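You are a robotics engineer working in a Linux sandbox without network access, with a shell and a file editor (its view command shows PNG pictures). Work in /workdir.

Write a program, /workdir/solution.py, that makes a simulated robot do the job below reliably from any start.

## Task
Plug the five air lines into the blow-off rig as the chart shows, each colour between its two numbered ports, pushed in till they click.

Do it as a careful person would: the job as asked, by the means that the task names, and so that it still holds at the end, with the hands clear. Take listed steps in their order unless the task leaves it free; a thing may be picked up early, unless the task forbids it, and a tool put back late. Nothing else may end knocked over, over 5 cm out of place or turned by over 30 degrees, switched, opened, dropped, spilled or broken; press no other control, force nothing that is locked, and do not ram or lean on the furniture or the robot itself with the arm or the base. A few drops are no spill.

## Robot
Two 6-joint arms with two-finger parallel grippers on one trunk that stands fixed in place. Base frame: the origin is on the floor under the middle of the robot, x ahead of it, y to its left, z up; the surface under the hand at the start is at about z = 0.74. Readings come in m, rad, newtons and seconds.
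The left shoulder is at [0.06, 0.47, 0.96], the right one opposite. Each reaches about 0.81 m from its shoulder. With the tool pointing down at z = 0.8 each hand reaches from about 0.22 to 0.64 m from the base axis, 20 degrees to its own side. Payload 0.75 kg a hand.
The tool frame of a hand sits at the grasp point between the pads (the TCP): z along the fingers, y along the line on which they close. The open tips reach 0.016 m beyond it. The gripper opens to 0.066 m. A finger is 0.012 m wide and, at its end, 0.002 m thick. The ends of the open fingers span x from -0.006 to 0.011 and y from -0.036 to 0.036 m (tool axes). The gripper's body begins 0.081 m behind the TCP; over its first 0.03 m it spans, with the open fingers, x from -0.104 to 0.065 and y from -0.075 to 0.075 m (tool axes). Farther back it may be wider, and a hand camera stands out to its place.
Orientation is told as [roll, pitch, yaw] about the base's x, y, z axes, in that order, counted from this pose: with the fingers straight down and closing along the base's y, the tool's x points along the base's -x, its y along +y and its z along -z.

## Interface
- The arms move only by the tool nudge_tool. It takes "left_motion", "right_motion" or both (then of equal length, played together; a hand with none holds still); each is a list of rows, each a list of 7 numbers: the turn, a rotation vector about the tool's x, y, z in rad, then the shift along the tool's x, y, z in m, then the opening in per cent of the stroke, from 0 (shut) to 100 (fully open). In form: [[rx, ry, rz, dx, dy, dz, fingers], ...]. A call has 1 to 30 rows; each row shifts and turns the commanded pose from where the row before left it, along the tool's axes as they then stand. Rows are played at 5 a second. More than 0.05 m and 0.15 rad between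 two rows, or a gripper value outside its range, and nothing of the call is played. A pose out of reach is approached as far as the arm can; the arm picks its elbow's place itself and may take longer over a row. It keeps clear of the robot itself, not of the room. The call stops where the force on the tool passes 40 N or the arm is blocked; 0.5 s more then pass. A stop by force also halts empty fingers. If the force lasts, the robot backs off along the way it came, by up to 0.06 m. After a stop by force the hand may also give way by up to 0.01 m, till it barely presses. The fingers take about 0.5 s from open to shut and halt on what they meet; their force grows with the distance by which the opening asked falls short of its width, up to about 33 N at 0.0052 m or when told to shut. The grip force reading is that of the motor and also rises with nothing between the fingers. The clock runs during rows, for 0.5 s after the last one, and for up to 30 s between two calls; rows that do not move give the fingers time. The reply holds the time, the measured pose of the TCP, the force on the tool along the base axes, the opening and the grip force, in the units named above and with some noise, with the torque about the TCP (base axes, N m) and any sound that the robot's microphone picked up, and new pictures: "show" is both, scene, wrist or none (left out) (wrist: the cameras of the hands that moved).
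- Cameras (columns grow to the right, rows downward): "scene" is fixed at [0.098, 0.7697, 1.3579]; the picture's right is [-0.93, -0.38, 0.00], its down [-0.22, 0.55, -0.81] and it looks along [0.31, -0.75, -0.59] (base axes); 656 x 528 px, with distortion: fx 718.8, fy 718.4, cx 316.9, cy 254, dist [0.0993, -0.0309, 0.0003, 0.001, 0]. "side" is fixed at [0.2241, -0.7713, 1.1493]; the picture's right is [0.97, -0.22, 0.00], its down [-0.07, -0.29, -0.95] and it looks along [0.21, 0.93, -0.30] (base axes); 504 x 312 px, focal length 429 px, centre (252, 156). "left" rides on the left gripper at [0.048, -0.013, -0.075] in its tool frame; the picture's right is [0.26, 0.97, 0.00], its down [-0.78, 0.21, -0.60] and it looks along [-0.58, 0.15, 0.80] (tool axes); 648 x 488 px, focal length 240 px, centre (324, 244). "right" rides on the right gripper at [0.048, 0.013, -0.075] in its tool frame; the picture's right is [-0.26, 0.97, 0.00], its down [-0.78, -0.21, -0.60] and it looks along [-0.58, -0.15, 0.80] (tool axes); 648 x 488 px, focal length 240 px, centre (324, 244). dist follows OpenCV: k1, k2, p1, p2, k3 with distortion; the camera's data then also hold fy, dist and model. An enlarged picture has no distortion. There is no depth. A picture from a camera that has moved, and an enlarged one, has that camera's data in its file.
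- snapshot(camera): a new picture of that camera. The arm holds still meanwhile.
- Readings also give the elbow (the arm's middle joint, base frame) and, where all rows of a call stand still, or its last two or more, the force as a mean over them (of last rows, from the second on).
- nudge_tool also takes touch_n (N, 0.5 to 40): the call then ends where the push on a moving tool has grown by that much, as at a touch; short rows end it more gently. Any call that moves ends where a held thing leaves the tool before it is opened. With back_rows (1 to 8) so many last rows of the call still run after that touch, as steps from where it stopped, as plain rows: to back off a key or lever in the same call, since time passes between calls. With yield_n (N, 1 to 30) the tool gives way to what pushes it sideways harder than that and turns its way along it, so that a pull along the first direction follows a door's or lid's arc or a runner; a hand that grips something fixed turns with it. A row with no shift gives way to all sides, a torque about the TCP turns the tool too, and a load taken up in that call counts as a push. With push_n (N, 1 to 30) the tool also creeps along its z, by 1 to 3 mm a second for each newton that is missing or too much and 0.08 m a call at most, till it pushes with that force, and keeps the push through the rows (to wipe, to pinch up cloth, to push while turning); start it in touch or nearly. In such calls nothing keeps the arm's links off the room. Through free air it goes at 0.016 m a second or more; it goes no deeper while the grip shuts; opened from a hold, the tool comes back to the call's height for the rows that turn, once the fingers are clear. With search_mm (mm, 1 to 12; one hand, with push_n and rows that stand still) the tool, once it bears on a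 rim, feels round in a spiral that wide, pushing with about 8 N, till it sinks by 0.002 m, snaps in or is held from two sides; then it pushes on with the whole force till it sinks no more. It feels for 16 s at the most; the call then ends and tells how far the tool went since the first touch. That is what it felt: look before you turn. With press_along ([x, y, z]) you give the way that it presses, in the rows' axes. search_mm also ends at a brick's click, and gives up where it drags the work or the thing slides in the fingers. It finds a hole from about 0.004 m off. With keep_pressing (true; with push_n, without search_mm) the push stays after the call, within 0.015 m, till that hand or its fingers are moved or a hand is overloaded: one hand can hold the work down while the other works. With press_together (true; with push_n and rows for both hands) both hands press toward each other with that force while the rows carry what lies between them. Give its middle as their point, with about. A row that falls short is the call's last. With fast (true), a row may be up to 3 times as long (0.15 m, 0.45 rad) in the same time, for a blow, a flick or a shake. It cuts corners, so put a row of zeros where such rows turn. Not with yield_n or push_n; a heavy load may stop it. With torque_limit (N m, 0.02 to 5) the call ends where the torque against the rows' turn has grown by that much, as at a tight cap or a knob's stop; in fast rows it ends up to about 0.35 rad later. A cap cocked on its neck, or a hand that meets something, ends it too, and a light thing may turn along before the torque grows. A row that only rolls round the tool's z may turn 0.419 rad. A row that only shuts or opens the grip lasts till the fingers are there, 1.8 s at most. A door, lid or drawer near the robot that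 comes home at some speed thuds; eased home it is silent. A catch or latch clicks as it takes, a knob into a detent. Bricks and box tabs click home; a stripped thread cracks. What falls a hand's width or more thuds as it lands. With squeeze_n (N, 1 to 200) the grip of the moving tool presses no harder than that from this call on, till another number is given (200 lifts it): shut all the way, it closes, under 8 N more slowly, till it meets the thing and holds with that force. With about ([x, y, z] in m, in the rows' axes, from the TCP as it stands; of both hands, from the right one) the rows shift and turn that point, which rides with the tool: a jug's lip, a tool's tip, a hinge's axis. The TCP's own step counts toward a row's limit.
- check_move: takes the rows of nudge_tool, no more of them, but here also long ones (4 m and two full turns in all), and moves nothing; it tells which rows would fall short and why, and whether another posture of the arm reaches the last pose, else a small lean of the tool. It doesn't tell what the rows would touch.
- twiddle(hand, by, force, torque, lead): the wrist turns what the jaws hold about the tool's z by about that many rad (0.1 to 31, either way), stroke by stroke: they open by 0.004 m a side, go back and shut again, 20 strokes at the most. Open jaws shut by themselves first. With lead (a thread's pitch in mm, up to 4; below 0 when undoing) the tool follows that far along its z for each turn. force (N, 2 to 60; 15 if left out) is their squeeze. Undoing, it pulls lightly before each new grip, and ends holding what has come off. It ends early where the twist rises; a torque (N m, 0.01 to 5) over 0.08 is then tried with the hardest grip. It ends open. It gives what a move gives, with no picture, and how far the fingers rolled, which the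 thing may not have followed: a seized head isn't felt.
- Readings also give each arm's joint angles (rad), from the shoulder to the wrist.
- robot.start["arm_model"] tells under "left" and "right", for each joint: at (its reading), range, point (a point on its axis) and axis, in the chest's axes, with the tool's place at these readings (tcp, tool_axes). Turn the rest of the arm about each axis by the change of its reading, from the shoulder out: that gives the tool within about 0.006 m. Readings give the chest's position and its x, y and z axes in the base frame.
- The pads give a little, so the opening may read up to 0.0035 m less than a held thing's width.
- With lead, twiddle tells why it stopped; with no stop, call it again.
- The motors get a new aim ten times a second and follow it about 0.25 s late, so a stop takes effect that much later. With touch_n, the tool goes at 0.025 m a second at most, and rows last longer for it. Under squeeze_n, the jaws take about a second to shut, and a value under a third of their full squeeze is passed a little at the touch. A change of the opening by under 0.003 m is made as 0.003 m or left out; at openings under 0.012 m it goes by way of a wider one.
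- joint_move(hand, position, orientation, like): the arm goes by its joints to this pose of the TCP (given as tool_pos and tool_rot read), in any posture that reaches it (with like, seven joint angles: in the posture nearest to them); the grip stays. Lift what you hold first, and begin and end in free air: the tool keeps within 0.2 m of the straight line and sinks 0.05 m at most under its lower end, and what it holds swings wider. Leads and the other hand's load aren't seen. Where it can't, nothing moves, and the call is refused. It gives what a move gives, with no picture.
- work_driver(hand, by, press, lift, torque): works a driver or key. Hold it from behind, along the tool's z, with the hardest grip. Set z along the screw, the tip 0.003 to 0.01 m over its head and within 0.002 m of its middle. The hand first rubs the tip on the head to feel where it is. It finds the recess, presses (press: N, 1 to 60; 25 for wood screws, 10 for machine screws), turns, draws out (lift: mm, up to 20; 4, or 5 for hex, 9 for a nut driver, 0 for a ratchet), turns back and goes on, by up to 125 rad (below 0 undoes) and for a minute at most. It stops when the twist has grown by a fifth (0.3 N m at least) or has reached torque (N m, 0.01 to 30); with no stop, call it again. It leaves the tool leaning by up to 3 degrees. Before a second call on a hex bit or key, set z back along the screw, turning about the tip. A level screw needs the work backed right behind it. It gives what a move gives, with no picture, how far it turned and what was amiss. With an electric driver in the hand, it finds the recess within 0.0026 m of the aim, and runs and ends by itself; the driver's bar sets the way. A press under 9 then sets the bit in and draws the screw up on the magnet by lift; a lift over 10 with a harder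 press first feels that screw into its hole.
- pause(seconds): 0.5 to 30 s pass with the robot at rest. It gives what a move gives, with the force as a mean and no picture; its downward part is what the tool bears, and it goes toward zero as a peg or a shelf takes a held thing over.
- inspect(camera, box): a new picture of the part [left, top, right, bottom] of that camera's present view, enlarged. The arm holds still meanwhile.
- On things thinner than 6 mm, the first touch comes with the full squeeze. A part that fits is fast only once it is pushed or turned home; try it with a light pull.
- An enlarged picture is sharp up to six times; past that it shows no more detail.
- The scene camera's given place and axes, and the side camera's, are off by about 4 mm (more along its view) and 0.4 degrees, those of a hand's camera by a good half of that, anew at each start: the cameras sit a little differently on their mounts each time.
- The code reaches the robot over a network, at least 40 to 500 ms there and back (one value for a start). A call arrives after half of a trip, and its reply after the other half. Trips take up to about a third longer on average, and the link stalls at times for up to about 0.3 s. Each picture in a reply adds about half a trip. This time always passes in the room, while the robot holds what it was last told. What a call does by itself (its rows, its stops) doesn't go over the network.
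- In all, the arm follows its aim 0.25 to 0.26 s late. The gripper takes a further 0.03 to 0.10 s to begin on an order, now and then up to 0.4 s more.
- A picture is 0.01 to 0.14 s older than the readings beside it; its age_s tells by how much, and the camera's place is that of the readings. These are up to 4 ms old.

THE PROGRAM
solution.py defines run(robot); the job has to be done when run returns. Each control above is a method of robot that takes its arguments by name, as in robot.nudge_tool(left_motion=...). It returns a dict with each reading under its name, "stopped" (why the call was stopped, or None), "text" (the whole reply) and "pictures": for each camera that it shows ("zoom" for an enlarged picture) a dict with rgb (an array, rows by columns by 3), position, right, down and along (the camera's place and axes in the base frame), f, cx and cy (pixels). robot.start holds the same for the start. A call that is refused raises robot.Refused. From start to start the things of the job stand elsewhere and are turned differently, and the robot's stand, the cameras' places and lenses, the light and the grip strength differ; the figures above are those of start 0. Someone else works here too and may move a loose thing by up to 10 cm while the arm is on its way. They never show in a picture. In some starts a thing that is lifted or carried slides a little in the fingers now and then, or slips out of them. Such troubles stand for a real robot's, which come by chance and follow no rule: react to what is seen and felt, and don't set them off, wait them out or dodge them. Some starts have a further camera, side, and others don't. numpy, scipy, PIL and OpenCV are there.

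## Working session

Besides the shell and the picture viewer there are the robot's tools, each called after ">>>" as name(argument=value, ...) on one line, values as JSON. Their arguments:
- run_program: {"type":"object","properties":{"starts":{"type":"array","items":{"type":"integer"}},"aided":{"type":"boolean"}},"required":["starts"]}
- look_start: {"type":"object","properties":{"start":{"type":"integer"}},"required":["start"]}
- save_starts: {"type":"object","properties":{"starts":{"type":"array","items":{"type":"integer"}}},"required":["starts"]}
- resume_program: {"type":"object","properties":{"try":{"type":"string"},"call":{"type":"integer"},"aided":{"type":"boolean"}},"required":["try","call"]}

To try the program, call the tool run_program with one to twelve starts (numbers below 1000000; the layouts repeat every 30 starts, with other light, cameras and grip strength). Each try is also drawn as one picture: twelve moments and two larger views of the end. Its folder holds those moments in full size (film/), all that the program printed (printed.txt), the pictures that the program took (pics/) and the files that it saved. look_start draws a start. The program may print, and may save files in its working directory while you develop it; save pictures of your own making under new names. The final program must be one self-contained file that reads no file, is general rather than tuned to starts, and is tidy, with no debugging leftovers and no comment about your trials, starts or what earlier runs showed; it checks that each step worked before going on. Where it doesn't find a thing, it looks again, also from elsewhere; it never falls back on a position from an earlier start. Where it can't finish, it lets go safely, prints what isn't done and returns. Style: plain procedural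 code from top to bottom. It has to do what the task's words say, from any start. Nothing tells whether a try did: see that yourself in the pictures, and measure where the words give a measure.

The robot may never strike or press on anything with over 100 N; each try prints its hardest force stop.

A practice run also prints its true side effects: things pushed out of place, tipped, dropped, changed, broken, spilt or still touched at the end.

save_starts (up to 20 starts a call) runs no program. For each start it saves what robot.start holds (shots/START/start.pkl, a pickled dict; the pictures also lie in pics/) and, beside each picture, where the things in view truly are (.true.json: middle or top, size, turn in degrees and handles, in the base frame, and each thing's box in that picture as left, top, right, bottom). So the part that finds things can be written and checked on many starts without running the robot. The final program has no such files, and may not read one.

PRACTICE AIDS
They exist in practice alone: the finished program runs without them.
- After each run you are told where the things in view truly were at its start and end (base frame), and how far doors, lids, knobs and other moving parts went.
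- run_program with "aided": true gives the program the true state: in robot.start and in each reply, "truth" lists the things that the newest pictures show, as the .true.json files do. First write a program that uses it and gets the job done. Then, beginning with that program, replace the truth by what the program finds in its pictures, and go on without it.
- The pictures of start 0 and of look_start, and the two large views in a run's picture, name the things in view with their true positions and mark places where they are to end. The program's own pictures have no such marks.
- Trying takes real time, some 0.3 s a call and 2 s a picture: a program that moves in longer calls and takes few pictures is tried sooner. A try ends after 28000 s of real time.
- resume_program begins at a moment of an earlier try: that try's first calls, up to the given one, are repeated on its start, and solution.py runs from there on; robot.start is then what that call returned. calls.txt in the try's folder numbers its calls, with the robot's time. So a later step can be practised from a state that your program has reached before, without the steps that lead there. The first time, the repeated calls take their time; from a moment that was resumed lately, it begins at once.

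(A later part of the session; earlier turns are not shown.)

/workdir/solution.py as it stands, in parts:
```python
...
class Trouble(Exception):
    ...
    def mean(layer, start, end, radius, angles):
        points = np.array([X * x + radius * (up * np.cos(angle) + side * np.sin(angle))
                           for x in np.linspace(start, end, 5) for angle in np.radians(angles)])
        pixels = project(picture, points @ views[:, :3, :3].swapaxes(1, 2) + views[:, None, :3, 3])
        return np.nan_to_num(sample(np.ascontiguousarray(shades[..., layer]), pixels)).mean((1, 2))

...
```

```bash
cd /workdir; cat src/g_reach.py src/m_main.py src/trace.py
```

```text
# ---------------------------------------------------------------- what each arm can reach

def heading(plug):
    return np.degrees(np.arctan2(plug[1, 0], plug[0, 0]))


def lying(x, y, yaw):
    return pose([x, y, BENCH + PLUG_FLAT], euler("z", yaw))


def in_port(port, depth=HOME_DEPTH, roll=0.0):
    return pose([depth - PLUG_TIP, PORT_Y[port], 0], euler("x", roll))


def grasp_pose(plug, tilt, skew=0.0, at=GRIP_AT):
    """The tool's pose with the fingertips on both sides of a plug: on the bench, unless the plug is
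    propped up. With skew, the shutting fingers turn the plug by so many degrees."""
    pitch = np.degrees(np.arcsin(plug[2, 0]))
    follow = np.clip(pitch - np.clip(pitch, -5, 5), -10, max(45 - tilt, 0))
    tool = hand_pose([0, 0, 0], tilt + follow, heading(plug) + skew)
    heel = placed(plug, X * at)
    heel[2] = max(heel[2] - 0.0095, BENCH + 0.0003)
    return shifted(tool, heel - placed(tool, FINGER_HEEL))


def usual_hold(tilt):
    """A plug's pose in the hand that has taken it with this tilt."""
    return inverse(grasp_pose(lying(0, 0, 0), tilt)) @ lying(0, 0, 0)


def pushing_hold(tilt):
    """A plug's pose against the hand whose fingers stand astride its boot, behind its hexagon."""
    tool = hand_pose([0, 0, 0], tilt)
    return inverse(shifted(tool, [PLUG_BACK, 0, -0.00015 * tilt] - placed(tool, FINGER_TOE)))


def carrying_pose(held, plug):
    """The tool's pose that gives a held plug this place and axis; the plug's roll is the hand's."""
    axis = held[:3, 0]
    across = unit(Y - axis * axis[1])
    return plug @ inverse(pose(held[:3, 3], np.array([axis, across, np.cross(axis, across)]).T))


def hand_outline():
    """Points on the edges of the hand with the fingers ajar, in the tool's frame."""
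    edges = (((-0.003, 0.012, 0.016), (-0.029, 0.011, -0.047)),
             ((-0.003, 0.013, 0.016), (-0.029, 0.038, -0.047)),
             ((0.008, 0.013, 0.016), (0.028, 0.038, -0.047)),
             ((-0.022, 0.075, -0.078), (0.022, 0.075, -0.078)),
             ((-0.035, 0.075, -0.098), (-0.102, 0.02, -0.103)),
             ((0.045, 0.035, -0.076), (0.066, 0.035, -0.097)))
    half = np.concatenate([np.linspace(a, b, 12) for a, b in edges])
    return np.r_[half, half * [1, -1, 1]]


HAND_OUTLINE = hand_outline()


def room(tool, done):
    """How far the hand is from the rig, its gauge and the plugs in their ports."""
    x, y, z = placed(tool, HAND_OUTLINE).T
    gaps = [np.maximum(-x, z - 0.055), np.max([0.008 - x, 0.22 - y, z - 0.09], 0)]
    gaps += [np.linalg.norm([np.minimum(x + 0.027, 0), y - PORT_Y[port], z], axis=0) - PLUG_CORNER
             for port in done]
    return np.min(gaps)


def strain(arm, tool):
    """How awkward a pose is: near the shoulder's stop, or with the elbow or the wrist straight."""
    joints = joints_for(arm, tool)
    if joints is None or joints[1] > arm["range"][1, 1] - 0.035 or joints[4] < 0.2:
        return np.inf
    return 3 * max(1.2 - joints[2], 0) + 4 * max(0.5 - joints[4], 0)


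def grasp_strain(arm, tool, done):
    gap = room(tool, done)
    return np.inf if gap < 0.002 else 0.3 * strain(arm, tool) + 100 * max(0.007 - gap, 0)


def best_roll(arm, held, port):
    """The strain and the hand's roll with which an arm best puts a held plug into a port."""
    options = []
    for roll in -arm["side"] * np.array([0, 12, 22, 32]):
        tool = carrying_pose(held, in_port(port, CATCH_DEPTH, roll))
        options.append((strain(arm, tool) + (roll / 55) ** 2 if room(tool, ()) > 0.002 else np.inf, roll))
    return min(options)


def port_strains(arm):
    """For each tilt and port, the strain of plugging in. A far stretch counts extra, since the arm
    then pushes less truly."""
    strains = {(tilt, port): best_roll(arm, usual_hold(tilt), port)[0] for tilt in TILTS for port in PORT_Y}
    return {(tilt, port): max(cost, 2.5 * cost - 1) + (tilt / 20 - 1.1) ** 2
            for (tilt, port), cost in strains.items()}


def direct_way(arms, plug, port, done):
    """The best way for one hand to take a plug straight to a port."""
    best = {"cost": np.inf}
    for skew, arm, tilt in itertools.product(SKEWS, arms, TILTS):
        cost = arm["strains"][tilt, port] + abs(skew) / 35
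        if cost < best["cost"]:
            cost += grasp_strain(arm, grasp_pose(plug, tilt, skew), done)
        if cost < best["cost"]:
            best = {"cost": cost, "kind": "plug", "port": port, "arm": arm, "tilt": tilt, "skew": skew}
    return best


# ---------------------------------------------------------------- what to do next

def hose_from(port, other_y, finished):
    """Where the hose from a port will lie, with the line's other end at other_y."""
    parts = np.linspace(0, 1, 24)
    depth = 0.185 - 0.15 * abs(other_y - PORT_Y[port]) if finished else 0.19
    bend = np.interp(parts, (0, 0.1, 0.35, 0.65, 0.9, 1), (0, 0.01, 0.1, 0.25, 0.365, 0.5))
    return np.c_[-0.036 - depth * parts, PORT_Y[port] + (other_y - PORT_Y[port]) * bend]


def covered(plug, hose):
    return ramp(-nearest(body_line(plug, -0.018, 0.022), hose), -0.03, -0.01)


def shut_in(plug, port):
    """How much a plug in this port would keep the fingers from a lying plug (0 to 1)."""
    grip = placed(plug, X * GRIP_AT)
    return ramp(grip[0], -0.065, -0.05) * ramp(-abs(grip[1] - PORT_Y[port]), -0.05, -0.035)


def share_out(plugs, done):
    """Which loose plug goes to which port: of a line's two, the left one to the left port."""
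    shares = {}
    for colour, ports in CHART.items():
        ports = [port for port in ports if port not in done]
        poses = [plug["pose"] for plug in plugs if plug["colour"] == colour][:len(ports)]
        if len(poses) < len(ports) and poses:
            ports = [min(ports, key=lambda port: abs(PORT_Y[port] - poses[0][1, 3]))]
        shares.update(zip(ports, sorted(poses, key=lambda plug: -placed(plug, -0.03 * X)[1])))
    return shares


def order_costs(shares, done):
    """For each port, the trouble still to come if it is filled next and the rest in the best order.
    Hoses should not come to lie over loose plugs, and a line's first move should spread its ends,
    or else it shoves the other end about."""
    def other_y(port):
        return shares[MATE[port]][1, 3] if MATE[port] in shares else PORT_Y[MATE[port]]

    harm = {(port, filled, finished): 3 * shut_in(plug, filled) + (filled != MATE[port]) * covered(
        plug, hose_from(filled, PORT_Y[MATE[filled]] if finished else other_y(filled), finished))
        for port, plug in shares.items() for filled in shares for finished in (False, True)}
    shove = {port: 1.5 * ramp((plug[1, 3] - PORT_Y[port]) * np.sign(MATE[port] - port), -0.02, 0.02)
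             for port, plug in shares.items()}

    @functools.lru_cache(None)
    def costs(filled):
        ready = filled | done
        return {port: sum(harm[port, other, MATE[other] in ready] + 0.02 * (MATE[other] not in ready)
                          for other in filled) + (MATE[port] not in ready) * shove[port]
                + min(costs(filled | {port}).values(), default=0)
                for port in shares if port not in filled}

    return costs(frozenset())


def obstacles(shares, port, clutter, more=()):
    """A search tree over all that lies on the bench besides this port's line."""
    things = [body_line(other, -0.03, PLUG_TIP) for key, other in shares.items() if key != port]
    things += [cells for colour, cells in clutter.items() if colour != COLOUR[port]]
    return cKDTree(np.concatenate([*things, *more, [[1, 1]]]))


def way_to_lay(arms, shares, port, done, clutter, coming=None):
    """The best way to lay a plug on a free spot from which one hand takes it to its port, also once
    the port called coming is filled. The springy hose decides which way it will point there."""
    plug, filled = shares[port], done | {coming} - {None}
    hoses = [hose_from(coming, PORT_Y[MATE[coming]], MATE[coming] in done)] if coming else []
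    things = obstacles(shares, port, clutter, hoses)
    anchor, bend = shares.get(MATE[port], in_port(MATE[port]))[:2, 3], placed(plug, -0.14 * X)
    spots = []
    for x, y in np.mgrid[-0.15:-0.06:0.02, -0.32:0.33:0.016].reshape(2, -1).T:
        spot = lying(x, y, 0.5 * np.degrees(np.arctan2(y - bend[1], max(x - bend[0], 0.05))))
        gap = things.query(body_line(spot, -0.02, 0.022))[0].min()
        closing = (y - plug[1, 3]) * np.sign(port - MATE[port])
        way = np.linalg.norm((spot - plug)[:2, 3])
        if np.linalg.norm(anchor - [x, y]) < 0.33 and way > 0.03:
            spots.append((50 * max(0.03 - gap, 0) + 3 * way + 8 * max(closing, 0), spot))
    grasps = [(grasp_strain(arm, grasp_pose(plug, tilt, skew), done) + abs(skew) / 35
               + (tilt / 20 - 1) ** 2, arm, tilt, skew)
              for arm in arms for tilt in (10, 20, 30, 40) for skew in SKEWS]
    grasps = sorted((grasp for grasp in grasps if np.isfinite(grasp[0])), key=lambda grasp: grasp[0])
    best = {"cost": np.inf}
    for cost, spot in sorted(spots, key=lambda spot: spot[0]):
        if not grasps or cost + grasps[0][0] > best["cost"]:
            break
        near = [arm for arm in arms if arm["side"] * (spot - arm["base"])[1, 3] > -0.12]
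        cost += direct_way(near, shifted(spot, 0.01 * X), port, filled)["cost"]
        for first, arm, tilt, skew in grasps:
            if cost + first < best["cost"] and any(arm is other for other in near):
                total = cost + first + grasp_strain(arm, grasp_pose(spot, tilt), done)
                if total < best["cost"]:
                    best = {"cost": total, "kind": "lay", "port": port, "arm": arm, "tilt": tilt,
                            "skew": skew, "spot": spot}
    return best


def follow_hose(plug, cells):
    """Poses along the hose behind a plug, each pointing toward the plug."""
    point, way, poses = placed(plug, X * PLUG_BACK)[:2], -unit(plug[:2, 0]), []
    for index in range(10):
        offsets = cells - point
        ahead = (np.abs(np.linalg.norm(offsets, axis=1) - 0.011) < 0.005) & (unit(offsets) @ way > 0.8)
        seen = index > 0 and ahead.sum() >= 3
        way = unit(offsets[ahead].mean(0)) if seen else way
        point = point + 0.009 * way
        if seen:
            poses.append(lying(*point, np.degrees(np.arctan2(-way[1], -way[0]))))
    return poses


def way_to_tug(arms, shares, port, done, clutter, tries):
    """The best way to pull a plug into the open by its hose; each try takes it at another place."""
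    plug, things, best = shares[port], obstacles(shares, port, clutter), {"cost": np.inf}
    for hose in follow_hose(plug, clutter[COLOUR[port]]):
        behind_plug = np.linalg.norm((hose - plug)[:2, 3])
        first = (20 * abs(behind_plug - (0.04, 0.07, 0.055)[tries % 3])
                 + 80 * max(0.02 - things.query(hose[:2, 3])[0], 0))
        spot = lying(np.clip(hose[0, 3] - 0.06, -0.17, -0.09 - behind_plug), hose[1, 3], 0.3 * heading(hose))
        for arm, tilt, skew in itertools.product(arms, (10, 25, 40), (0, -30, 30)):
            cost = first + abs(skew) / 35 + abs(tilt - 20) / 50
            if cost < best["cost"]:
                cost += grasp_strain(arm, grasp_pose(hose, tilt, skew, 0.005), done)
            if cost < best["cost"] and np.isfinite(strain(arm, grasp_pose(spot, tilt))):
                best = {"cost": cost, "kind": "tug", "port": port, "arm": arm, "tilt": tilt,
                        "skew": skew, "hose": hose, "spot": spot}
    return best


def way_for(arms, shares, port, done, clutter, tries):
    """The best next move for one plug. tries counts its moves so far that did not end in the port."""
    way = direct_way(arms, shares[port], port, done)
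    easiest = min(arm["strains"][tilt, port] for arm in arms for tilt in TILTS)
    if way["cost"] > easiest + 1 + 0.5 * tries:
        other = way_to_lay(arms, shares, port, done, clutter)
        way = other if other["cost"] + 0.3 + 0.5 * tries < way["cost"] else way
    if way["cost"] > easiest + 5 or tries % 3 == 2 and tries > 2:
        other = way_to_tug(arms, shares, port, done, clutter, tries)
        way = other if np.isfinite(other["cost"]) else way
    return way


def next_move(arms, shares, done, clutter, tries):
    """The move to make next, or None if no plug can be taken."""
    costs = order_costs(shares, done)
    for port in sorted(shares, key=lambda port: costs[port] + 0.5 * max(tries[port] - 2, 0)):
        way = way_for(arms, shares, port, done, clutter, tries[port])
        if not np.isfinite(way["cost"]):
            continue
        for other, plug in shares.items():
            if way["kind"] == "plug" and other != port and shut_in(plug, port) > 0.4 and tries[other] < 2:
                clearing = way_to_lay(arms, shares, other, done, clutter, port)
                if np.isfinite(clearing["cost"]):
                    return clearing
        return way
    return None


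# ---------------------------------------------------------------- the job

def get_ready(robot, arms):
    """Find the rig with the fixed cameras, if need be again with the hands out of the way. Then learn
    both arms' errors. Tells whether that worked."""
    pictures = {name: picture for name, picture in robot.start["pictures"].items() if name in ("scene", "side")}
    for attempt in range(5):
        rig, score = search_rig(list(pictures.values()))
        say(rig[:3, 3], score)
        trace("base", rig=rig)
        for arm in arms:
            arm["base"] = inverse(rig)
            go_to(robot, arm, lookout(arm))
        if score > (20 if attempt else 40) and all(calibrate(robot, arm, attempt) for arm in arms):
            for arm in arms:
                arm["strains"] = port_strains(arm)
            return True
        say("RECAL", attempt)
        pictures = {name: robot.snapshot(camera=name)["pictures"][name] for name in pictures}
    return False


def make_move(robot, move, plug, done):
    arm, port, tilt, skew = (move[key] for key in ("arm", "port", "tilt", "skew"))
    if move["kind"] == "tug":
        tug(robot, arm, COLOUR[port], move["hose"], move["spot"], tilt, skew)
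        return
    held = pick(robot, arm, COLOUR[port], plug, tilt, skew, done)
    if move["kind"] == "lay":
        lay_down(robot, arm, held, move["spot"])
        return
    feed_in(robot, arm, held, port)
    done.add(port)
    push_home(robot, arm, port, done)


def advance(robot, arms, done, tries):
    """Look over the bench and make the best move. Tells whether there was one."""
    shares, clutter = survey(robot, arms, done)
    move = next_move(arms, shares, done, clutter, tries)
    say("" if move else "TROUBLE no move", {k: mm(p[:2, 3]) + [int(heading(p))] for k, p in shares.items()})
    if move is None:
        return False
    give_way(robot, arms, move["arm"])
    trace_turn(arms, shares, done, clutter, tries, move)
    tries[move["port"]] += 1
    make_move(robot, move, shares[move["port"]], done)
    return True


def check_ports(robot, arms, done):
    """Look at each port from above, and push again on any plug that is not plainly home. Gives the
    ports whose plugs are home."""
    home = set()
    say("== check")
    for group in ({1, 2}, {3, 4, 5}, {6, 7}, {8, 9}, {10}):
        y = np.mean([PORT_Y[port] for port in group])
        arm = min(arms, key=lambda arm: sum(arm["strains"][20, port] for port in group))
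        give_way(robot, arms, arm)
        go_to(robot, arm, lookout(arm, arm["side"] * (y - arm["base"][1, 3]), -0.1, 0.11))
        depths = {port: depth_in_port(robot, arm, port) for port in sorted(group)}
        done |= {port for port in group if depths[port] > CATCH_DEPTH - 0.003}
        home |= {port for port in group if depths[port] > HOME_DEPTH - 0.002}
        for port in sorted(group & done - home):
            fly(robot, arm, shifted(carrying_pose(pushing_hold(14), in_port(port, -0.028)), 0.04 * Z))
            if push_home(robot, arm, port, done):
                home.add(port)
    return home


def plug_all(robot, arms, done, tries):
    """Fill the ports and check them, starting afresh from a look after each mishap. Gives the ports
    whose plugs are home."""
    home, checks = set(), 0
    for _ in range(70):
        try:
            if len(done) < len(PORT_Y) and sum(tries.values()) < 50 and advance(robot, arms, done, tries):
                continue
            home, checks = check_ports(robot, arms, done), checks + 1
            if len(home) == len(PORT_Y) or checks == 3:
                break
        except (Trouble, robot.Refused) as trouble:
            say("TROUBLE", TURN[0], trouble)
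            print("Trying again:", trouble)
            empty_hand(robot, arms[0])
    return home & done


def run(robot):
    arms = [new_arm(robot.start, hand) for hand in ("left", "right")]
    done, home = set(), set()
    try:
        if not get_ready(robot, arms):
            raise Trouble("the rig was not found")
        home = plug_all(robot, arms, done, dict.fromkeys(PORT_Y, 0))
        for arm in arms:
            go_to(robot, arm, lookout(arm))
    except (Trouble, robot.Refused) as trouble:
        print("Stopped:", trouble)
        for arm in arms:
            empty_hand(robot, arm)
    for port in sorted(set(PORT_Y) - home):
        print("Not done: the %s plug %s port %d" % (
            COLOUR[port], "may not have clicked in" if port in done else "is not in", port))
    if len(home) == len(PORT_Y):
        print("All ten plugs are home.")

import pickle, time
np.set_printoptions(precision=4, suppress=True, linewidth=170)
LOG = []
def trace(tag, arm=None, picture=None, **info):
    if picture is not None:
        picture = {k: v for k, v in picture.items() if k != "rgb"} | {"png": cv2.imencode(".png", picture["rgb"])[1] if not LOG or not any(e["picture"] is not None and e["picture"].get("id") is picture["rgb"] for e in LOG[-8:]) else None, "id": picture["rgb"]}
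    if arm is not None:
        arm = {k: (v.copy() if isinstance(v, np.ndarray) else v) for k, v in arm.items() if k not in ("lens", "reply")} | {"text": arm["reply"]["text"], "time": arm["reply"].get("time")}
        if tag == "send": arm = {k: arm[k] for k in ("hand", "joints", "aim", "text", "time", "grip")}
    LOG.append(dict(tag=tag, arm=arm, picture=picture, **info))
    for e in LOG[-10:-9]:
        if e["picture"]: e["picture"].pop("id", None)
def dump():
    for e in LOG:
        if e["picture"]: e["picture"].pop("id", None)
    pickle.dump(LOG, open("log.pkl", "wb"))
def mm(v): return np.round(np.array(v) * 1000, 1).tolist()
def deg(v): return np.round(np.degrees(v), 1).tolist()
SAID = []
def say(*a): SAID.append(" ".join(map(str, a))); trace("say", text=SAID[-1])
import copy
TRUTH, CALLS = [None], [0]
def show(arm, held, port, tag):
    r, h = arm["reply"], arm["hand"]
    say("  ", tag, mm(tip_offset(arm, held, port)), deg((true_tool(arm) @ held)[1:3, 0]), r.get(h + "_mean force") or r[h + "_wrist_force"], r[h + "_moment"], mm(arm["aim"] - arm["joints"]), (r["stopped"] or "")[:70], [l for l in r["text"].split("\n") if l.startswith("heard")])
class Watch:
    def __init__(self, robot): self.robot = robot; self.start = robot.start; self.Refused = robot.Refused
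    def __getattr__(self, name):
        def call(**k):
            r = getattr(self.robot, name)(**k); CALLS[0] += 1
            if r.get("truth"): TRUTH[0] = [t for t in r["truth"] if t["name"].endswith("plug")]
            if r.get("stopped"): say("  STOP", name, r["stopped"][:150])
            return r
        return call
whole_job = run
def run(robot):
    try: whole_job(Watch(robot))
    finally:
        dump()
        open("say.txt", "w").write("\n".join(SAID))
        print("; ".join(l[:70] for l in SAID if l.startswith(("TROUBLE no", "NOCLICK", "NOENTRY", "RECAL"))))
TURN = [-1]
def trace_turn(arms, shares, done, clutter, tries, move):
    TURN[0] += 1; port = move["port"]; spot = move.get("spot")
    say("==", TURN[0], COLOUR[port], port, move["arm"]["hand"], move["kind"], move["tilt"], move["skew"], mm(shares[port][:3, 3]), int(heading(shares[port])), "to %s" % (mm(spot[:2, 3]) + [int(heading(spot))]) if spot is not None else "", "cost %.1f" % move["cost"], "t", move["arm"]["reply"]["time"], "call", CALLS[0])
    trace("turn", arms=copy.deepcopy([{k: v for k, v in a.items() if k not in ("lens", "reply")} for a in arms]), shares=shares, done=set(done), clutter=clutter, tries=dict(tries), call=CALLS[0], move=dict(move, arm=move["arm"]["hand"]))
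```

```bash
cd /workdir; cat src/h_hand.py
```

```text
# ---------------------------------------------------------------- looking about

def snapshot(robot, arm):
    return robot.snapshot(camera=arm["hand"])["pictures"][arm["hand"]]


def to_side(arm, distance):
    """The y that lies so far to the arm's side of the robot's middle."""
    return arm["base"][1, 3] + arm["side"] * distance


def fly(robot, arm, tool):
    """Go to a pose with the hand empty and open: up and back, across, and down."""
    here = true_tool(arm)
    way = [tool]
    if np.linalg.norm((here - tool)[:2, 3]) > 0.03:
        way = [shifted(end, [min(-0.04 - end[0, 3], 0), 0, max(0.05 - end[2, 3], 0)])
               for end in (here, tool)] + way
    if not travel(robot, arm, way, 100, 0.04):
        raise Trouble("the %s hand was stopped on its way" % arm["hand"])


def lookout(arm, distance=0.3, x=-0.155, z=0.2):
    return hand_pose([x, to_side(arm, distance), z], 10, -10 * arm["side"])


def go_to(robot, arm, tool):
    if np.linalg.norm((true_tool(arm) - tool)[:3, 3]) > 0.02:
        fly(robot, arm, tool)


def give_way(robot, arms, arm):
    """Put the arm that works next first in the list, and send the other one to its lookout."""
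    arms.sort(key=lambda other: other is not arm)
    go_to(robot, arms[1], lookout(arms[1]))


def calibrate(robot, arm, attempt):
    """Learn an arm's errors afresh by looking at the rig from several poses, other ones at each
    attempt. Tells whether all pictures bore each other out."""
    views = ((-0.155, 0.06, 0.17, 15, -10, 0), (-0.12, 0.10, 0.05, 33, 0, -8), (-0.08, 0.03, 0.04, 25, -10, -15),
             (-0.12, 0.16, 0.06, 15, 20, 0), (-0.08, 0.24, 0.04, 22, -15, 0))
    arm["errors"], arm["doubt"], pictures = 0 * ERROR_SPREAD, np.diag(ERROR_SPREAD ** 2), []
    for x, y, z, tilt, yaw, roll in views:
        place = [x - 0.008 * attempt, to_side(arm, y + (0, 0.015, -0.015, 0.03, 0.045)[attempt]), z]
        travel(robot, arm, [hand_pose(place, tilt, arm["side"] * yaw, arm["side"] * roll)], 100, 0.04)
        picture = snapshot(robot, arm)
        if locate_camera(arm, picture, search=len(pictures) < 2)[1] < 0.45 - 0.025 * attempt:
            break
        pictures.append(picture)
    learnt = len(pictures) == len(views) and locate_fingers(arm, pictures)
    fly(robot, arm, lookout(arm))
    return learnt


def look_around(robot, arm):
    """A picture from the hand, the true place of its camera, and the paints in it."""
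    picture = snapshot(robot, arm)
    camera = locate_camera(arm, picture)[0]
    return picture, camera, wide_paints(arm, picture, camera)


def survey(robot, arms, done):
    """Look over the bench, from more places while a plug is missing. Gives each open port's plug
    and each colour's cells on the map."""
    first, second = arms
    colours = [colour for colour, ports in CHART.items() if not done.issuperset(ports)]
    rounds = (((first, 0.06, -0.155, 0.2), (first, 0.3, -0.155, 0.2), (second, 0.3, -0.155, 0.2)),
              ((second, 0.06, -0.13, 0.11), (second, 0.2, -0.13, 0.11)),
              ((first, 0.06, -0.13, 0.11), (first, 0.2, -0.13, 0.11)),
              ((second, 0.06, -0.25, 0.2), (second, 0.36, -0.2, 0.2)),
              ((first, 0.06, -0.25, 0.2), (first, 0.36, -0.2, 0.2)))
    plugs, painted = [], []
    for views in rounds:
        for arm, *place in views:
            give_way(robot, arms, arm)
            go_to(robot, arm, lookout(arm, *place))
            picture, camera, shades = look_around(robot, arm)
            found = find_plugs(picture, camera, shades, colours)
            trace("survey", arm, picture, camera=camera, found=found, truth=TRUTH[-1])
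            plugs = distinct(plugs + found)
            painted.append(painted_cells(picture, camera, shades))
        if all(sum(plug["colour"] == colour and plug["score"] > 0.36 for plug in plugs)
               >= len(set(CHART[colour]) - done) for colour in colours):
            break
        say("look again", [(p["colour"], round(p["score"], 2)) for p in plugs])
    clutter = {colour: np.concatenate([cells[colour] for cells in painted]) for colour in CHART}
    return share_out(plugs, done), clutter


# ---------------------------------------------------------------- handling one plug

def plug_box(plug):
    return placed(plug, [[x, y, z] for x in (-0.028, 0.03) for y in (-0.012, 0.012) for z in (-0.01, 0.01)])


def port_box(port):
    return np.array([[0, PORT_Y[port] + y, z] for y in (-0.03, 0.03) for z in (-0.04, 0.035)])


def look_at_held(robot, arm, colour, held, port=None):
    """Measure how the plug sits in the hand and, before a port, where the hand is."""
    points = plug_box(true_tool(arm) @ held)
    if port:
        points = np.r_[points, port_box(port)]
    picture = close_look(robot, arm, points)
    if port:
        locate_camera(arm, picture)
    score, new = fit_held(arm, picture, held, colour)
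    trace("held", arm, picture, camera=true_seat(arm), plug=new, score=score, before=held, port=port, colour=colour)
    say(" held", round(score, 2), mm(change_to(held, new)[:3]), deg(change_to(held, new)[3:]), [(int(e["count"]), round(float(e["share"]), 2), mm(e["change"][:3])) for e in LOG[-2:-1] if e["tag"] == "rig"], "tip", mm(placed(true_tool(arm) @ new, X * PLUG_TIP) - [0, PORT_Y.get(port, 0), 0]), deg((true_tool(arm) @ new)[1:3, 0]))
    if score < 0.15:
        raise Trouble("the plug sits badly in the hand")
    return new


def depth_in_port(robot, arm, port):
    """How deep a close look from above shows the right plug in a port; 0 if it shows none."""
    picture = close_look(robot, arm, np.r_[plug_box(in_port(port, CATCH_DEPTH)), port_box(port)])
    camera = locate_camera(arm, picture)[0]
    score, depth = fit_in_port(arm, picture, camera, port)
    trace("port", arm, picture, camera=camera, score=score, depth=depth, port=port)
    say(" port", port, round(score, 2), mm(depth))
    return depth if score > 0.2 else 0


def behind(tool, back, up):
    """A pose drawn back along the hand's forward line and raised."""
    return shifted(tool, back * np.cross(Z, tool[:3, 1]) + up * Z)


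def lower(robot, arm, tool):
    """Bring the fingertips down to where this pose has them."""
    goal = placed(tool, FINGER_HEEL)
    for steps in (3, 1, 1):
        glide(robot, arm, FINGER_HEEL, goal, steps)
        if np.linalg.norm(placed(true_tool(arm), FINGER_HEEL) - goal) < 0.002:
            break


def pinch(robot, arm, grasp, opening):
    """Take what lies at a grasp. The fingers come shut and open just over it, which parts the hoses
    that lie there. Gives the width of what they hold."""
    set_grip(robot, arm, 8)
    travel(robot, arm, [behind(grasp, 0.012, 0.028), behind(grasp, 0, 0.02)], stride=0.015, onward=-Z)
    glide(robot, arm, FINGER_HEEL, placed(grasp, FINGER_HEEL) + 0.0175 * Z, 1)
    say(" over", mm(change_to(grasp, true_tool(arm))[:3]))
    set_grip(robot, arm, opening)
    lower(robot, arm, grasp)
    say(" at grasp", mm(change_to(grasp, true_tool(arm))[:3]), deg(change_to(grasp, true_tool(arm))[3:]), arm["reply"][arm["hand"] + "_wrist_force"])
    return set_grip(robot, arm, 0)


def sight_plug(robot, arm, colour, plug, tilt, skew):
    """Go over a lying plug and find it afresh from close by: from behind, or else from its sides."""
    inward = -np.copysign(1, heading(plug))
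    views = [(0.055, skew), (0.085, 35 * inward), (0.085, -25 * inward)]
    for _ in range(4):
        height, turn = views[0]
        fly(robot, arm, behind(grasp_pose(plug, tilt, turn), 0.03, height))
        picture, camera, shades = look_around(robot, arm)
        found = find_plugs(picture, camera, shades, [colour], plug)
        trace("lying", arm, picture, camera=camera, found=found, colour=colour, before=plug, truth=TRUTH[-1])
        found = [(np.linalg.norm((one["pose"] - plug)[:2, 3]), one["pose"]) for one in found
                 if one["pose"][:3, 0] @ plug[:3, 0] > 0.7]
        say(" lying", [(mm(change_to(plug, p)[:3]), deg(change_to(plug, p)[3:])) for _, p in found])
        miss, seen = min(found, key=lambda one: one[0], default=(np.inf, plug))
        if miss < 0.015:
            return seen
        if miss < 0.04:
            plug = seen
        else:
            views.pop(0)
        if not views:
            break
    raise Trouble("the plug is not where it was seen")


def pick(robot, arm, colour, plug, tilt, skew, done):
    """Take a lying plug by its coloured hexagon. It is drawn back from under any hose that lies
    across it before it is lifted. Gives its pose in the hand."""
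    plug = sight_plug(robot, arm, colour, plug, tilt, skew)
    grasp = grasp_pose(plug, tilt, skew)
    if room(grasp, done) < 0:
        raise Trouble("the fingers have no room at the plug")
    width = pinch(robot, arm, grasp, AJAR + abs(skew) / 4)
    say(" width", width, arm["reply"][arm["hand"] + "_grip_force"])
    if not 0.0105 < width < 0.0175:
        trace("missed", arm, snapshot(robot, arm))
        raise Trouble("the fingers missed the plug")
    tool = true_tool(arm)
    held = inverse(tool) @ moved(plug, np.r_[0, 0, 0, np.radians(skew) * Z])
    held[1, 3] = 0
    back = shifted(behind(tool, 0.04, 0.006), X * min(-0.05 - plug[0, 3], 0))
    clear = behind(back, -0.02, 0.006)
    if not travel(robot, arm, [back, clear, shifted(clear, 0.045 * Z)]):
        raise Trouble("the plug slipped while it was lifted")
    return look_at_held(robot, arm, colour, held)


def tug(robot, arm, colour, hose, spot, tilt, skew):
    """Pull a plug into the open: take its hose at one place and drag that to a spot."""
    fly(robot, arm, behind(grasp_pose(hose, tilt, skew, 0), 0.03, 0.055))
    picture, camera, shades = look_around(robot, arm)
    trace("hose", arm, picture, camera=camera, hose=hose)
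    offsets = (painted_cells(picture, camera, shades)[colour] - hose[:2, 3]) @ hose[:2, :2]
    aside = offsets[(np.abs(offsets) < [0.006, 0.015]).all(1), 1]
    if len(aside) < 3:
        raise Trouble("the hose is not where it was seen")
    width = pinch(robot, arm, grasp_pose(hose @ pose(np.median(aside) * Y), tilt, skew, 0.005), AJAR - 5)
    say(" hose", mm(np.median(aside)), width)
    if not 0.0015 < width < 0.009:
        raise Trouble("the fingers missed the hose")
    travel(robot, arm, [shifted(grasp_pose(spot, tilt), 0.008 * Z)], stride=0.015)
    let_go(robot, arm)


def ease_off(robot, arm, onward=np.zeros(3)):
    """Take the load off the joints, and lead them for the way that the hand goes next."""
    easy = leading(arm, arm["joints"], straight(arm, onward))
    send(robot, arm, line_between(forward(arm, arm["aim"])[0], forward(arm, easy)[0], 0.015))


def let_go(robot, arm):
    """Open the fingers a little and draw them out along their length."""
    ease_off(robot, arm)
    set_grip(robot, arm, AJAR + 5)
    tool = true_tool(arm)
    travel(robot, arm, [shifted(tool, -0.02 * tool[:3, 2]), shifted(tool, 0.03 * Z - 0.03 * tool[:3, 2])])


def lay_down(robot, arm, held, spot):
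    tool = carrying_pose(held, spot)
    tool = shifted(tool, Z * max(BENCH + 0.001 - placed(tool, FINGER_HEEL)[2], 0.001))
    if not travel(robot, arm, [shifted(tool, 0.055 * Z), shifted(tool, 0.015 * Z)]):
        raise Trouble("the plug slipped while it was carried")
    lower(robot, arm, tool)
    let_go(robot, arm)


def tip_offset(arm, held, port):
    """Where the plug's tip is from the middle of the port's mouth."""
    return placed(true_tool(arm) @ held, X * PLUG_TIP) - [0, PORT_Y[port], 0]


def line_up(robot, arm, held, port):
    """Bring the tip just before the port, looking on the way. Gives the plug's pose in the hand."""
    for depth, height in ((-0.05, 0.025), (-0.035, 0.0), (-0.035, 0.0)):
        cost, roll = best_roll(arm, held, port)
        if not np.isfinite(cost):
            raise Trouble("the port is out of reach as the plug sits")
        way = [shifted(carrying_pose(held, in_port(port, depth, roll)), height * Z),
               carrying_pose(held, in_port(port, -0.022, roll))]
        if not travel(robot, arm, way, onward=X):
            raise Trouble("the plug slipped while it was carried")
        say(" roll", roll, round(cost, 2), np.round(arm["joints"], 2).tolist())
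        held = look_at_held(robot, arm, COLOUR[port], held, port)
        if np.linalg.norm((true_tool(arm) @ held)[1:3, 0]) < 0.07:
            break
    else:
        raise Trouble("the plug does not point into the port")
    for depth in (-0.01, -0.003):
        if not glide(robot, arm, placed(held, X * PLUG_TIP), np.array([depth, PORT_Y[port], 0]), 2):
            raise Trouble("the plug slipped before the port")
        held = look_at_held(robot, arm, COLOUR[port], held, port)
    return held


def press(robot, arm, held, port, force):
    """Push harder by so many newtons, and steer the plug back on the port's axis. The soft joints
    need their aims changed by the shift and by what the force bends them."""
    aside = tip_offset(arm, held, port) * [0, 1, 1]
    turn, rates = arm["base"][:3, :3].T, forward(arm, arm["joints"])[1]
    shift, force = turn @ (0.0003 * force * X - 0.7 * aside), turn @ (force * X - 800 * aside)
    change = np.linalg.solve(rates, np.r_[shift, 0, 0, 0]) + rates[:3].T @ force / STIFFNESS
    way = line_between(forward(arm, arm["aim"])[0], forward(arm, arm["aim"] + change)[0], 0.04)
    return send(robot, arm, way, rest=2, loaded=True)


def feed_in(robot, arm, held, port):
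    """Feed a held plug into its port as far as the catch, and leave it there."""
    for _ in range(2):
        held = line_up(robot, arm, held, port)
        show(arm, held, port, "start")
        for depth in (0.001, 0.004):
            slide(robot, arm, (X * depth - tip_offset(arm, held, port)) * [1, 0.7, 0.7], loaded=True, rest=2)
            show(arm, held, port, "in")
        for _ in range(6):
            moving = press(robot, arm, held, port, 2.5)
            show(arm, held, port, "feed")
            if not moving or tip_offset(arm, held, port)[0] > CATCH_DEPTH:
                break
        if tip_offset(arm, held, port)[0] > 0.005:
            return let_go(robot, arm)
        say("NOENTRY", port)
        ease_off(robot, arm, -X)
        glide(robot, arm, placed(held, X * PLUG_TIP), np.array([-0.012, PORT_Y[port], 0]), 5)
        held = look_at_held(robot, arm, COLOUR[port], held, port)
    raise Trouble("the plug did not go into its port")


def get_behind(robot, arm, held, port):
    """Bring the fingers down astride the hose of the plug in a port, and up to its hexagon. Tells
    whether they got there."""
    roll, tip = best_roll(arm, held, port)[1], placed(held, X * PLUG_TIP)
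    way = [shifted(carrying_pose(held, in_port(port, -0.028, roll)), 0.025 * Z),
           shifted(carrying_pose(held, in_port(port, -0.01, roll)), 0.002 * Z)]
    if not travel(robot, arm, way, AJAR + 10, onward=X):
        raise Trouble("the hand was stopped behind the plug")
    show(arm, held, port, "back")
    locate_camera(arm, close_look(robot, arm, np.r_[plug_box(in_port(port, CATCH_DEPTH)), port_box(port)]))
    glide(robot, arm, tip, np.array([0.001, PORT_Y[port], 0]), 3)
    show(arm, held, port, "near")
    if np.linalg.norm(tip_offset(arm, held, port)[1:]) > 0.003:
        return False
    set_grip(robot, arm, ASTRIDE)
    return glide(robot, arm, tip, np.array([CATCH_DEPTH - 0.001, PORT_Y[port], 0]), 2)


def push_home(robot, arm, port, done):
    """Push on the back of the plug's hexagon, harder and harder: held in the grip it would bind in
    the port or slide. Tells whether it has clicked or stands firm at its full depth."""
    for tilt, steps in PUSHES:
        held, clicked, depth = pushing_hold(tilt), False, 0
        if get_behind(robot, arm, held, port):
            for step in steps:
                moving = press(robot, arm, held, port, step)
                show(arm, held, port, "push%d" % step)
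                clicked, depth = "snap" in arm["reply"]["text"], max(depth, tip_offset(arm, held, port)[0])
                if clicked or not moving or depth >= HOME_DEPTH + 0.005:
                    break
        let_go(robot, arm)
        if not clicked and depth >= HOME_DEPTH + 0.005:
            done.remove(port)
            raise Trouble("the plug did not stay in its port")
        if clicked or depth > HOME_DEPTH - 0.001:
            return True
        say("NOCLICK", port)
    return False


def empty_hand(robot, arm):
    """After a mishap, put down on the bench whatever the hand still holds, and rise."""
    tool = true_tool(arm)
    if arm["grip"] == 0 and arm["reply"][arm["hand"] + "_grip_width"] > 0.002:
        height = placed(tool, FINGER_HEEL)[2] - BENCH
        if height > 0.02:
            back = shifted(tool, X * min(-0.1 - tool[0, 3], 0))
            travel(robot, arm, [back, shifted(back, Z * (0.01 - height))])
    let_go(robot, arm)
```

```bash
cd /workdir; cat t66.py; echo ----; cat t42.py; echo ----; cat dev.py; echo ---; cat res.sh build.sh; ls runs/036_start157 runs/036_start157/pics | head -80; cat runs/036_start157/printed.txt
```

```text
import tracemalloc,pickle,time,resource,json,sys
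from solution import *
from PIL import Image
def rss(): return resource.getrusage(resource.RUSAGE_SELF).ru_maxrss//1024
def load(run,name):
    p=json.load(open(f'runs/{run}/pics/{name}.json')); p['rgb']=np.array(Image.open(f'runs/{run}/pics/{name}.png').convert('RGB')); return p
print('rss at import',rss())
for run,n in (('035_start130','005_left'),('035_start143','006_left')):
    t=time.time(); rig,score=search_rig([load(run,'000_scene'),load(run,'000_side')]); print(rig[:3,3],score,'rss',rss(),round(time.time()-t,1))
    p=load(run,n); t=time.time(); e=inverse(rig)@camera_pose(p)
    c=search_camera(p,channels(p),e); print(np.round(change_to(e,c),4),'rss',rss(),round(time.time()-t,1))
----
from dev import *
import sys
L=load_log(sys.argv[1]); hand=sys.argv[2]; n=0
for i,e in enumerate(L):
    if e['tag']=='fingers' and e['arm']['hand']==hand: print(i,'fingers',mm(e['change'][:3]),deg(e['change'][3:]),round(e['share'],2))
    if e['tag']=='rig' and e['arm']['hand']==hand:
        n+=1
        if int(sys.argv[3])<=n<=int(sys.argv[4]): print(i,'f%d'%e['picture']['f'],mm(e['camera'][:3,3]),'count %d share %.2f surp %.1f'%(e['count'],e['share'],e['surprise']),mm(e['change'][:3]),deg(e['change'][3:]))
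    if e['tag']=='say' and e['text'].startswith('== ') and int(sys.argv[3])<=n<=int(sys.argv[4]): print(e['text'][:40])
----
from solution import *
import solution as S
def load_log(run):
    L=pickle.load(open(f'runs/{run}/log.pkl','rb')); last=None
    for e in L:
        p=e['picture']
        if p is not None:
            if p.get('png') is not None: last=p['png']
            else: p['png']=last
    return L
def pic(e):
    p=dict(e['picture']); p['rgb']=cv2.imdecode(p['png'],1); return p
def view(p,text='',flip=True):
    im=(p['rgb'] if isinstance(p,dict) else p)[...,::-1]
    im=(im[::-1,::-1] if flip else im).copy(); cv2.putText(im,text,(5,20),0,0.6,(0,255,255),2); return im
def montage(ims,cols,path='v/a.png',scale=1):
    ims=[cv2.resize(i,(ims[0].shape[1],ims[0].shape[0])) for i in ims]
    while len(ims)%cols: ims.append(ims[0]*0)
    m=np.vstack([np.hstack(ims[i:i+cols]) for i in range(0,len(ims),cols)])
    cv2.imwrite(path,cv2.resize(m,None,fx=scale,fy=scale,interpolation=cv2.INTER_AREA))
def turns(L):
    out=[]
    for e in L:
        if e['tag']=='say' and e['text'].startswith('== '): out.append([])
        if out: out[-1].append(e)
    return out
def ortho(p,camera,z=BENCH+0.008,xs=(0.01,-0.27),ys=(0.42,-0.42),step=0.001):
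    x,y=np.meshgrid(np.arange(xs[0],xs[1],-step),np.arange(ys[0],ys[1],-step),indexing='ij')
    px=project(p,from_camera(camera,np.dstack([x,y,x*0+z])))
    return cv2.remap(p['rgb'],px.astype(np.float32),None,cv2.INTER_LINEAR)
def true_rig(rig):
    return pose([0.5435 if rig[0,3]>0.52 else 0.4935, round((rig[1,3]-0.008)/0.05)*0.05+0.008, BENCH_IN_BASE-BENCH])
def true_plugs(truth,rig):
    return [(t['name'].split()[0],inverse(true_rig(rig))@pose(t['centre'],euler('z',t['yaw']-90))@pose(-0.0015*X)) for t in truth if t['name'].endswith('plug')]
PAL=np.array([[0,200,0],[30,90,255],[255,230,0],[255,0,0],[255,255,255]],np.float32)
def paint_im(l):
    im=np.clip(np.nan_to_num(l[...,:5])@PAL,0,255); im[np.isnan(l[...,0])]=70; return im.astype(np.uint8)
def held_im(e,text=''):
    p=pic(e); im=p['rgb'].copy(); cam=e['camera']; plug=e['plug']
    pts=plug_edges(from_camera(plug,cam[:3,3]))[0]
    for u in project(p,placed(inverse(cam)@plug,pts)): cv2.circle(im,(int(u[0]),int(u[1])),2,(255,0,255),-1)
    return view(im,text or '%.2f'%e['score'])
def turn_views(run,which,tags=('lying','held','missed','port')):
    T=turns(load_log(run)); ims=[]
    for k in which:
        for e in T[k]:
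            if e['tag'] in tags:
                ims.append(held_im(e,'%d held %.2f'%(k,e['score'])) if e['tag']=='held' else view(pic(e),'%d %s'%(k,e['tag'])))
    return ims
def top(run,k,scale=1):
    """mosaic from above of the survey before turn k"""
    L=load_log(run); n=-1; S=[]
    for e in L:
        if e['tag']=='survey': S.append(e)
        if e['tag']=='say' and e['text'].startswith('== '):
            n+=1
            if n==k: break
            S=[]
    acc=0; w=0
    for e in S[:3]:
        p=pic(e); m=(~finger_mask(p,true_seat(e['arm']))).astype(np.float32)
        o=ortho(p,e['camera']).astype(np.float32); mm_=ortho(dict(p,rgb=m),e['camera'])
        y=np.arange(0.42,-0.42,-0.001)[:o.shape[1]]; wt=(mm_>0.99)*np.exp(-np.abs(y-e['camera'][1,3])/0.012)[None]
        acc=acc+o*wt[...,None]; w=w+wt
    return view((acc/(w[...,None]+1e-30)).astype(np.uint8),'%s turn %d'%(run,k),flip=False)
---
#!/bin/bash
# res.sh RUN TURN [only]
cd /workdir; echo "dict(run='$1', turn=$2, only='$3')" > resume.txt; ./build.sh resume_tail.py; grep "^== $2 " runs/$1/say.txt
#!/bin/bash
# build.sh tail-file : development build with tracing
cd /workdir; cat src/[a-p]_*.py "$@" src/trace.py > solution.py; python3 -c "import solution"
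runs/036_start157:
calls.txt
film
film.png
pics
printed.txt
solution.py

runs/036_start157/pics:
000_left.json
000_left.png
000_right.json
000_right.png
000_scene.json
000_scene.png
000_side.json
000_side.png
005_left.json
005_left.png
008_left.json
008_left.png
011_left.json
011_left.png
013_left.json
013_left.png
016_left.json
016_left.png
020_right.json
020_right.png
023_right.json
023_right.png
026_right.json
026_right.png
028_right.json
028_right.png
031_right.json
031_right.png
033_scene.json
033_scene.png
034_side.json
034_side.png
037_left.json
037_left.png
040_left.json
040_left.png
043_left.json
043_left.png
045_left.json
045_left.png
048_left.json
048_left.png
052_right.json
052_right.png
055_right.json
055_right.png
058_right.json
058_right.png
060_right.json
060_right.png
062_right.json
062_right.png
065_scene.json
065_scene.png
066_side.json
066_side.png
069_left.json
069_left.png
071_left.json
071_left.png
074_left.json
074_left.png
076_left.json
076_left.png
078_left.json
078_left.png
082_right.json
082_right.png
085_right.json
085_right.png
087_right.json
Stopped: the rig was not found
Not done: the blue plug is not in port 1
Not done: the green plug is not in port 2
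Not done: the blue plug is not in port 3
Not done: the red plug is not in port 4
Not done: the yellow plug is not in port 5
Not done: the green plug is not in port 6
Not done: the black plug is not in port 7
Not done: the red plug is not in port 8
Not done: the yellow plug is not in port 9
Not done: the black plug is not in port 10
```

```bash
cd /workdir; ls runs/036_start157/pics | grep png | tr '\n' ' '; cat > t71.py <<'E'
import json,sys,glob
from solution import *
from PIL import Image
def load(run,name):
    p=json.load(open(f'runs/{run}/pics/{name}.json')); p['rgb']=np.array(Image.open(f'runs/{run}/pics/{name}.png').convert('RGB')); return p
run=sys.argv[1]; names=sys.argv[2:]
ps=[load(run,n) for n in names]
m=np.mean([p['rgb'] for p in ps],0).astype(np.uint8)
ims=[p['rgb'] for p in ps]+[m]
M=np.vstack([np.hstack(ims[:3]),np.hstack(ims[3:6])])
cv2.imwrite('v/a.png',M[...,::-1])
E
python3 t71.py 036_start157 020_right 023_right 026_right 028_right 031_right; cat runs/036_start157/pics/020_right.json | head -40 | tr -d '\n '; ls shots | head -50 | tr '\n' ' '
```

```text
000_left.png 000_right.png 000_scene.png 000_side.png 005_left.png 008_left.png 011_left.png 013_left.png 016_left.png 020_right.png 023_right.png 026_right.png 028_right.png 031_right.png 033_scene.png 034_side.png 037_left.png 040_left.png 043_left.png 045_left.png 048_left.png 052_right.png 055_right.png 058_right.png 060_right.png 062_right.png 065_scene.png 066_side.png 069_left.png 071_left.png 074_left.png 076_left.png 078_left.png 082_right.png 085_right.png 087_right.png 089_right.png 092_right.png 094_scene.png 095_side.png 098_left.png 100_left.png 103_left.png 105_left.png 107_left.png 111_right.png 113_right.png 116_right.png 118_right.png 120_right.png 122_scene.png 123_side.png 125_left.png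 128_left.png 130_left.png 132_left.png 134_left.png 138_right.png 140_right.png 143_right.png 145_right.png 147_right.png 149_scene.png 150_side.png {"position":[0.3221,-0.0596,1.01],"right":[0.0804,0.9943,0.0701],"down":[0.6181,-0.1049,0.779],"along":[0.782,-0.0193,-0.6231],"f":240.5,"cx":324.0,"cy":244.0,"age_s":0.039}0 1 10 11 12 13 14 15 16 17 18 19 2 20 21 22 23 24 25 26 27 28 29 3 4 5 6 7 8 9 900 901 902 903 904 905 906 907 908 909 910 911 912 913 914 915 916 917 918 919 
```

View /workdir/v/a.png

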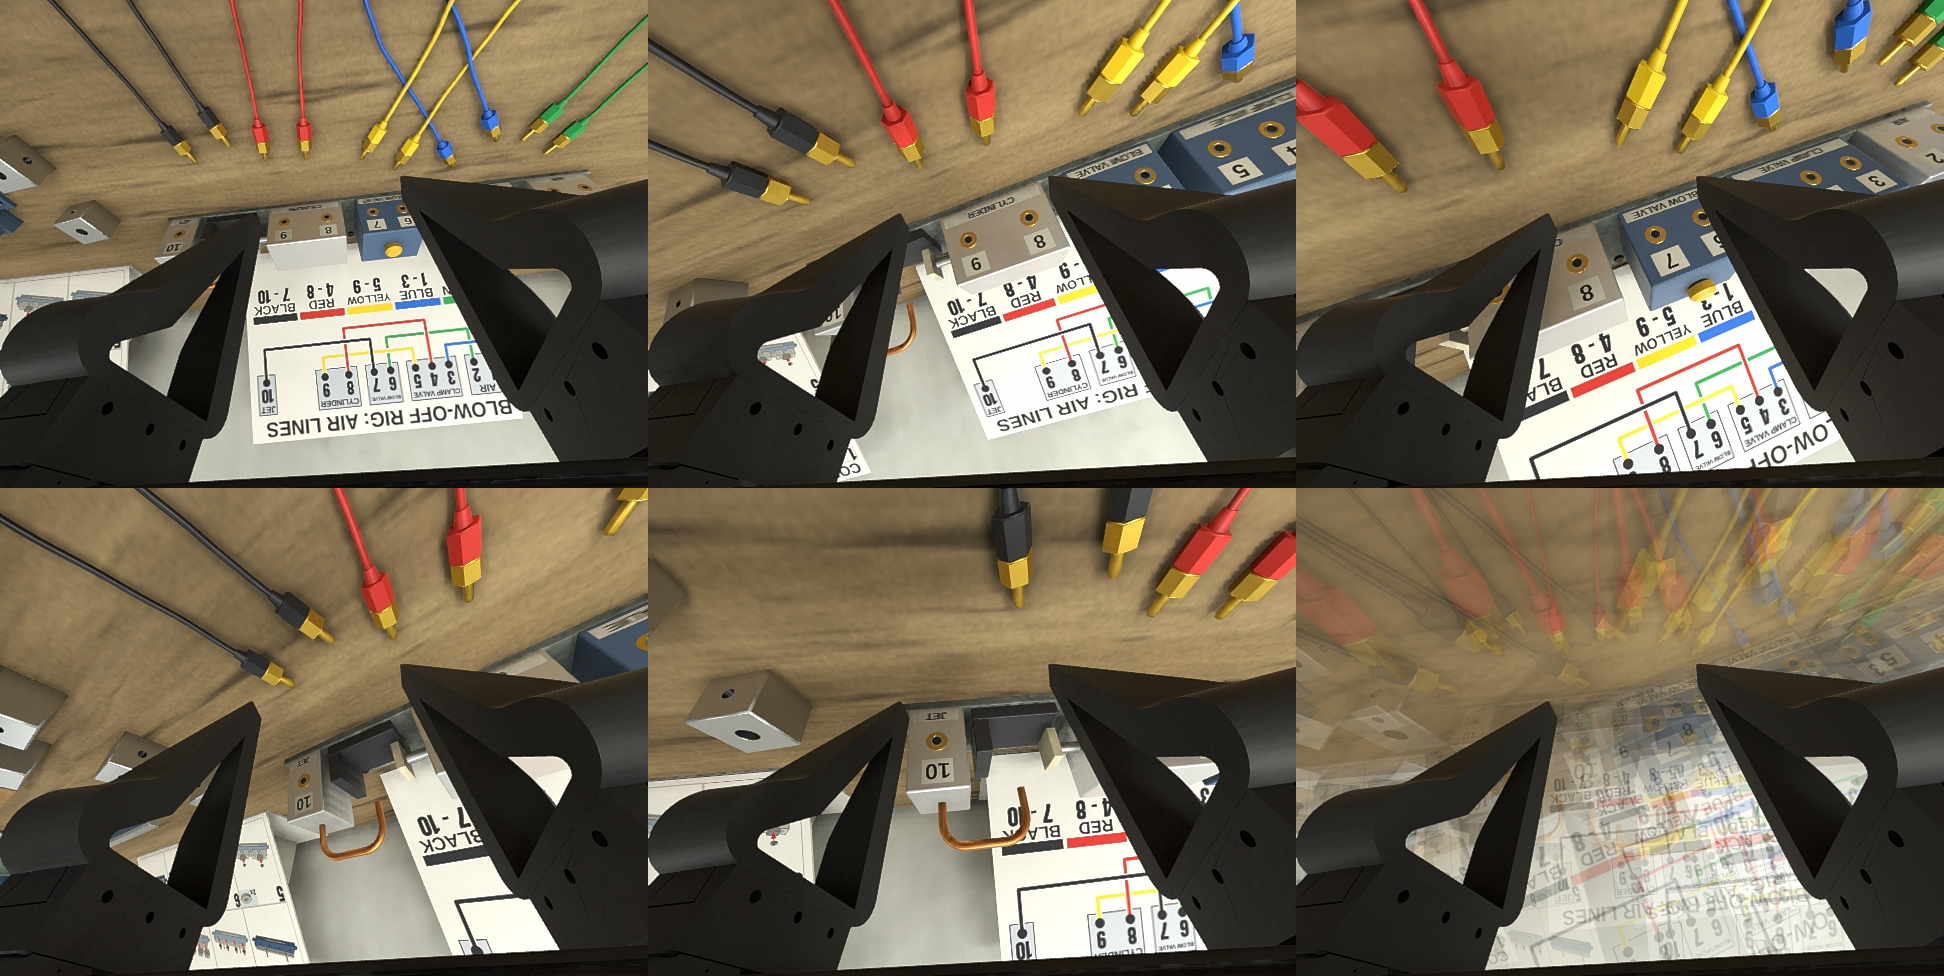

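>>> save_starts(starts=[157,154])

```text
shots/157: start.pkl, pics/000_scene.true.json, pics/000_right.true.json, pics/000_left.true.json, pics/000_side.true.json
shots/154: start.pkl, pics/000_scene.true.json, pics/000_right.true.json, pics/000_left.true.json, pics/000_side.true.json
```

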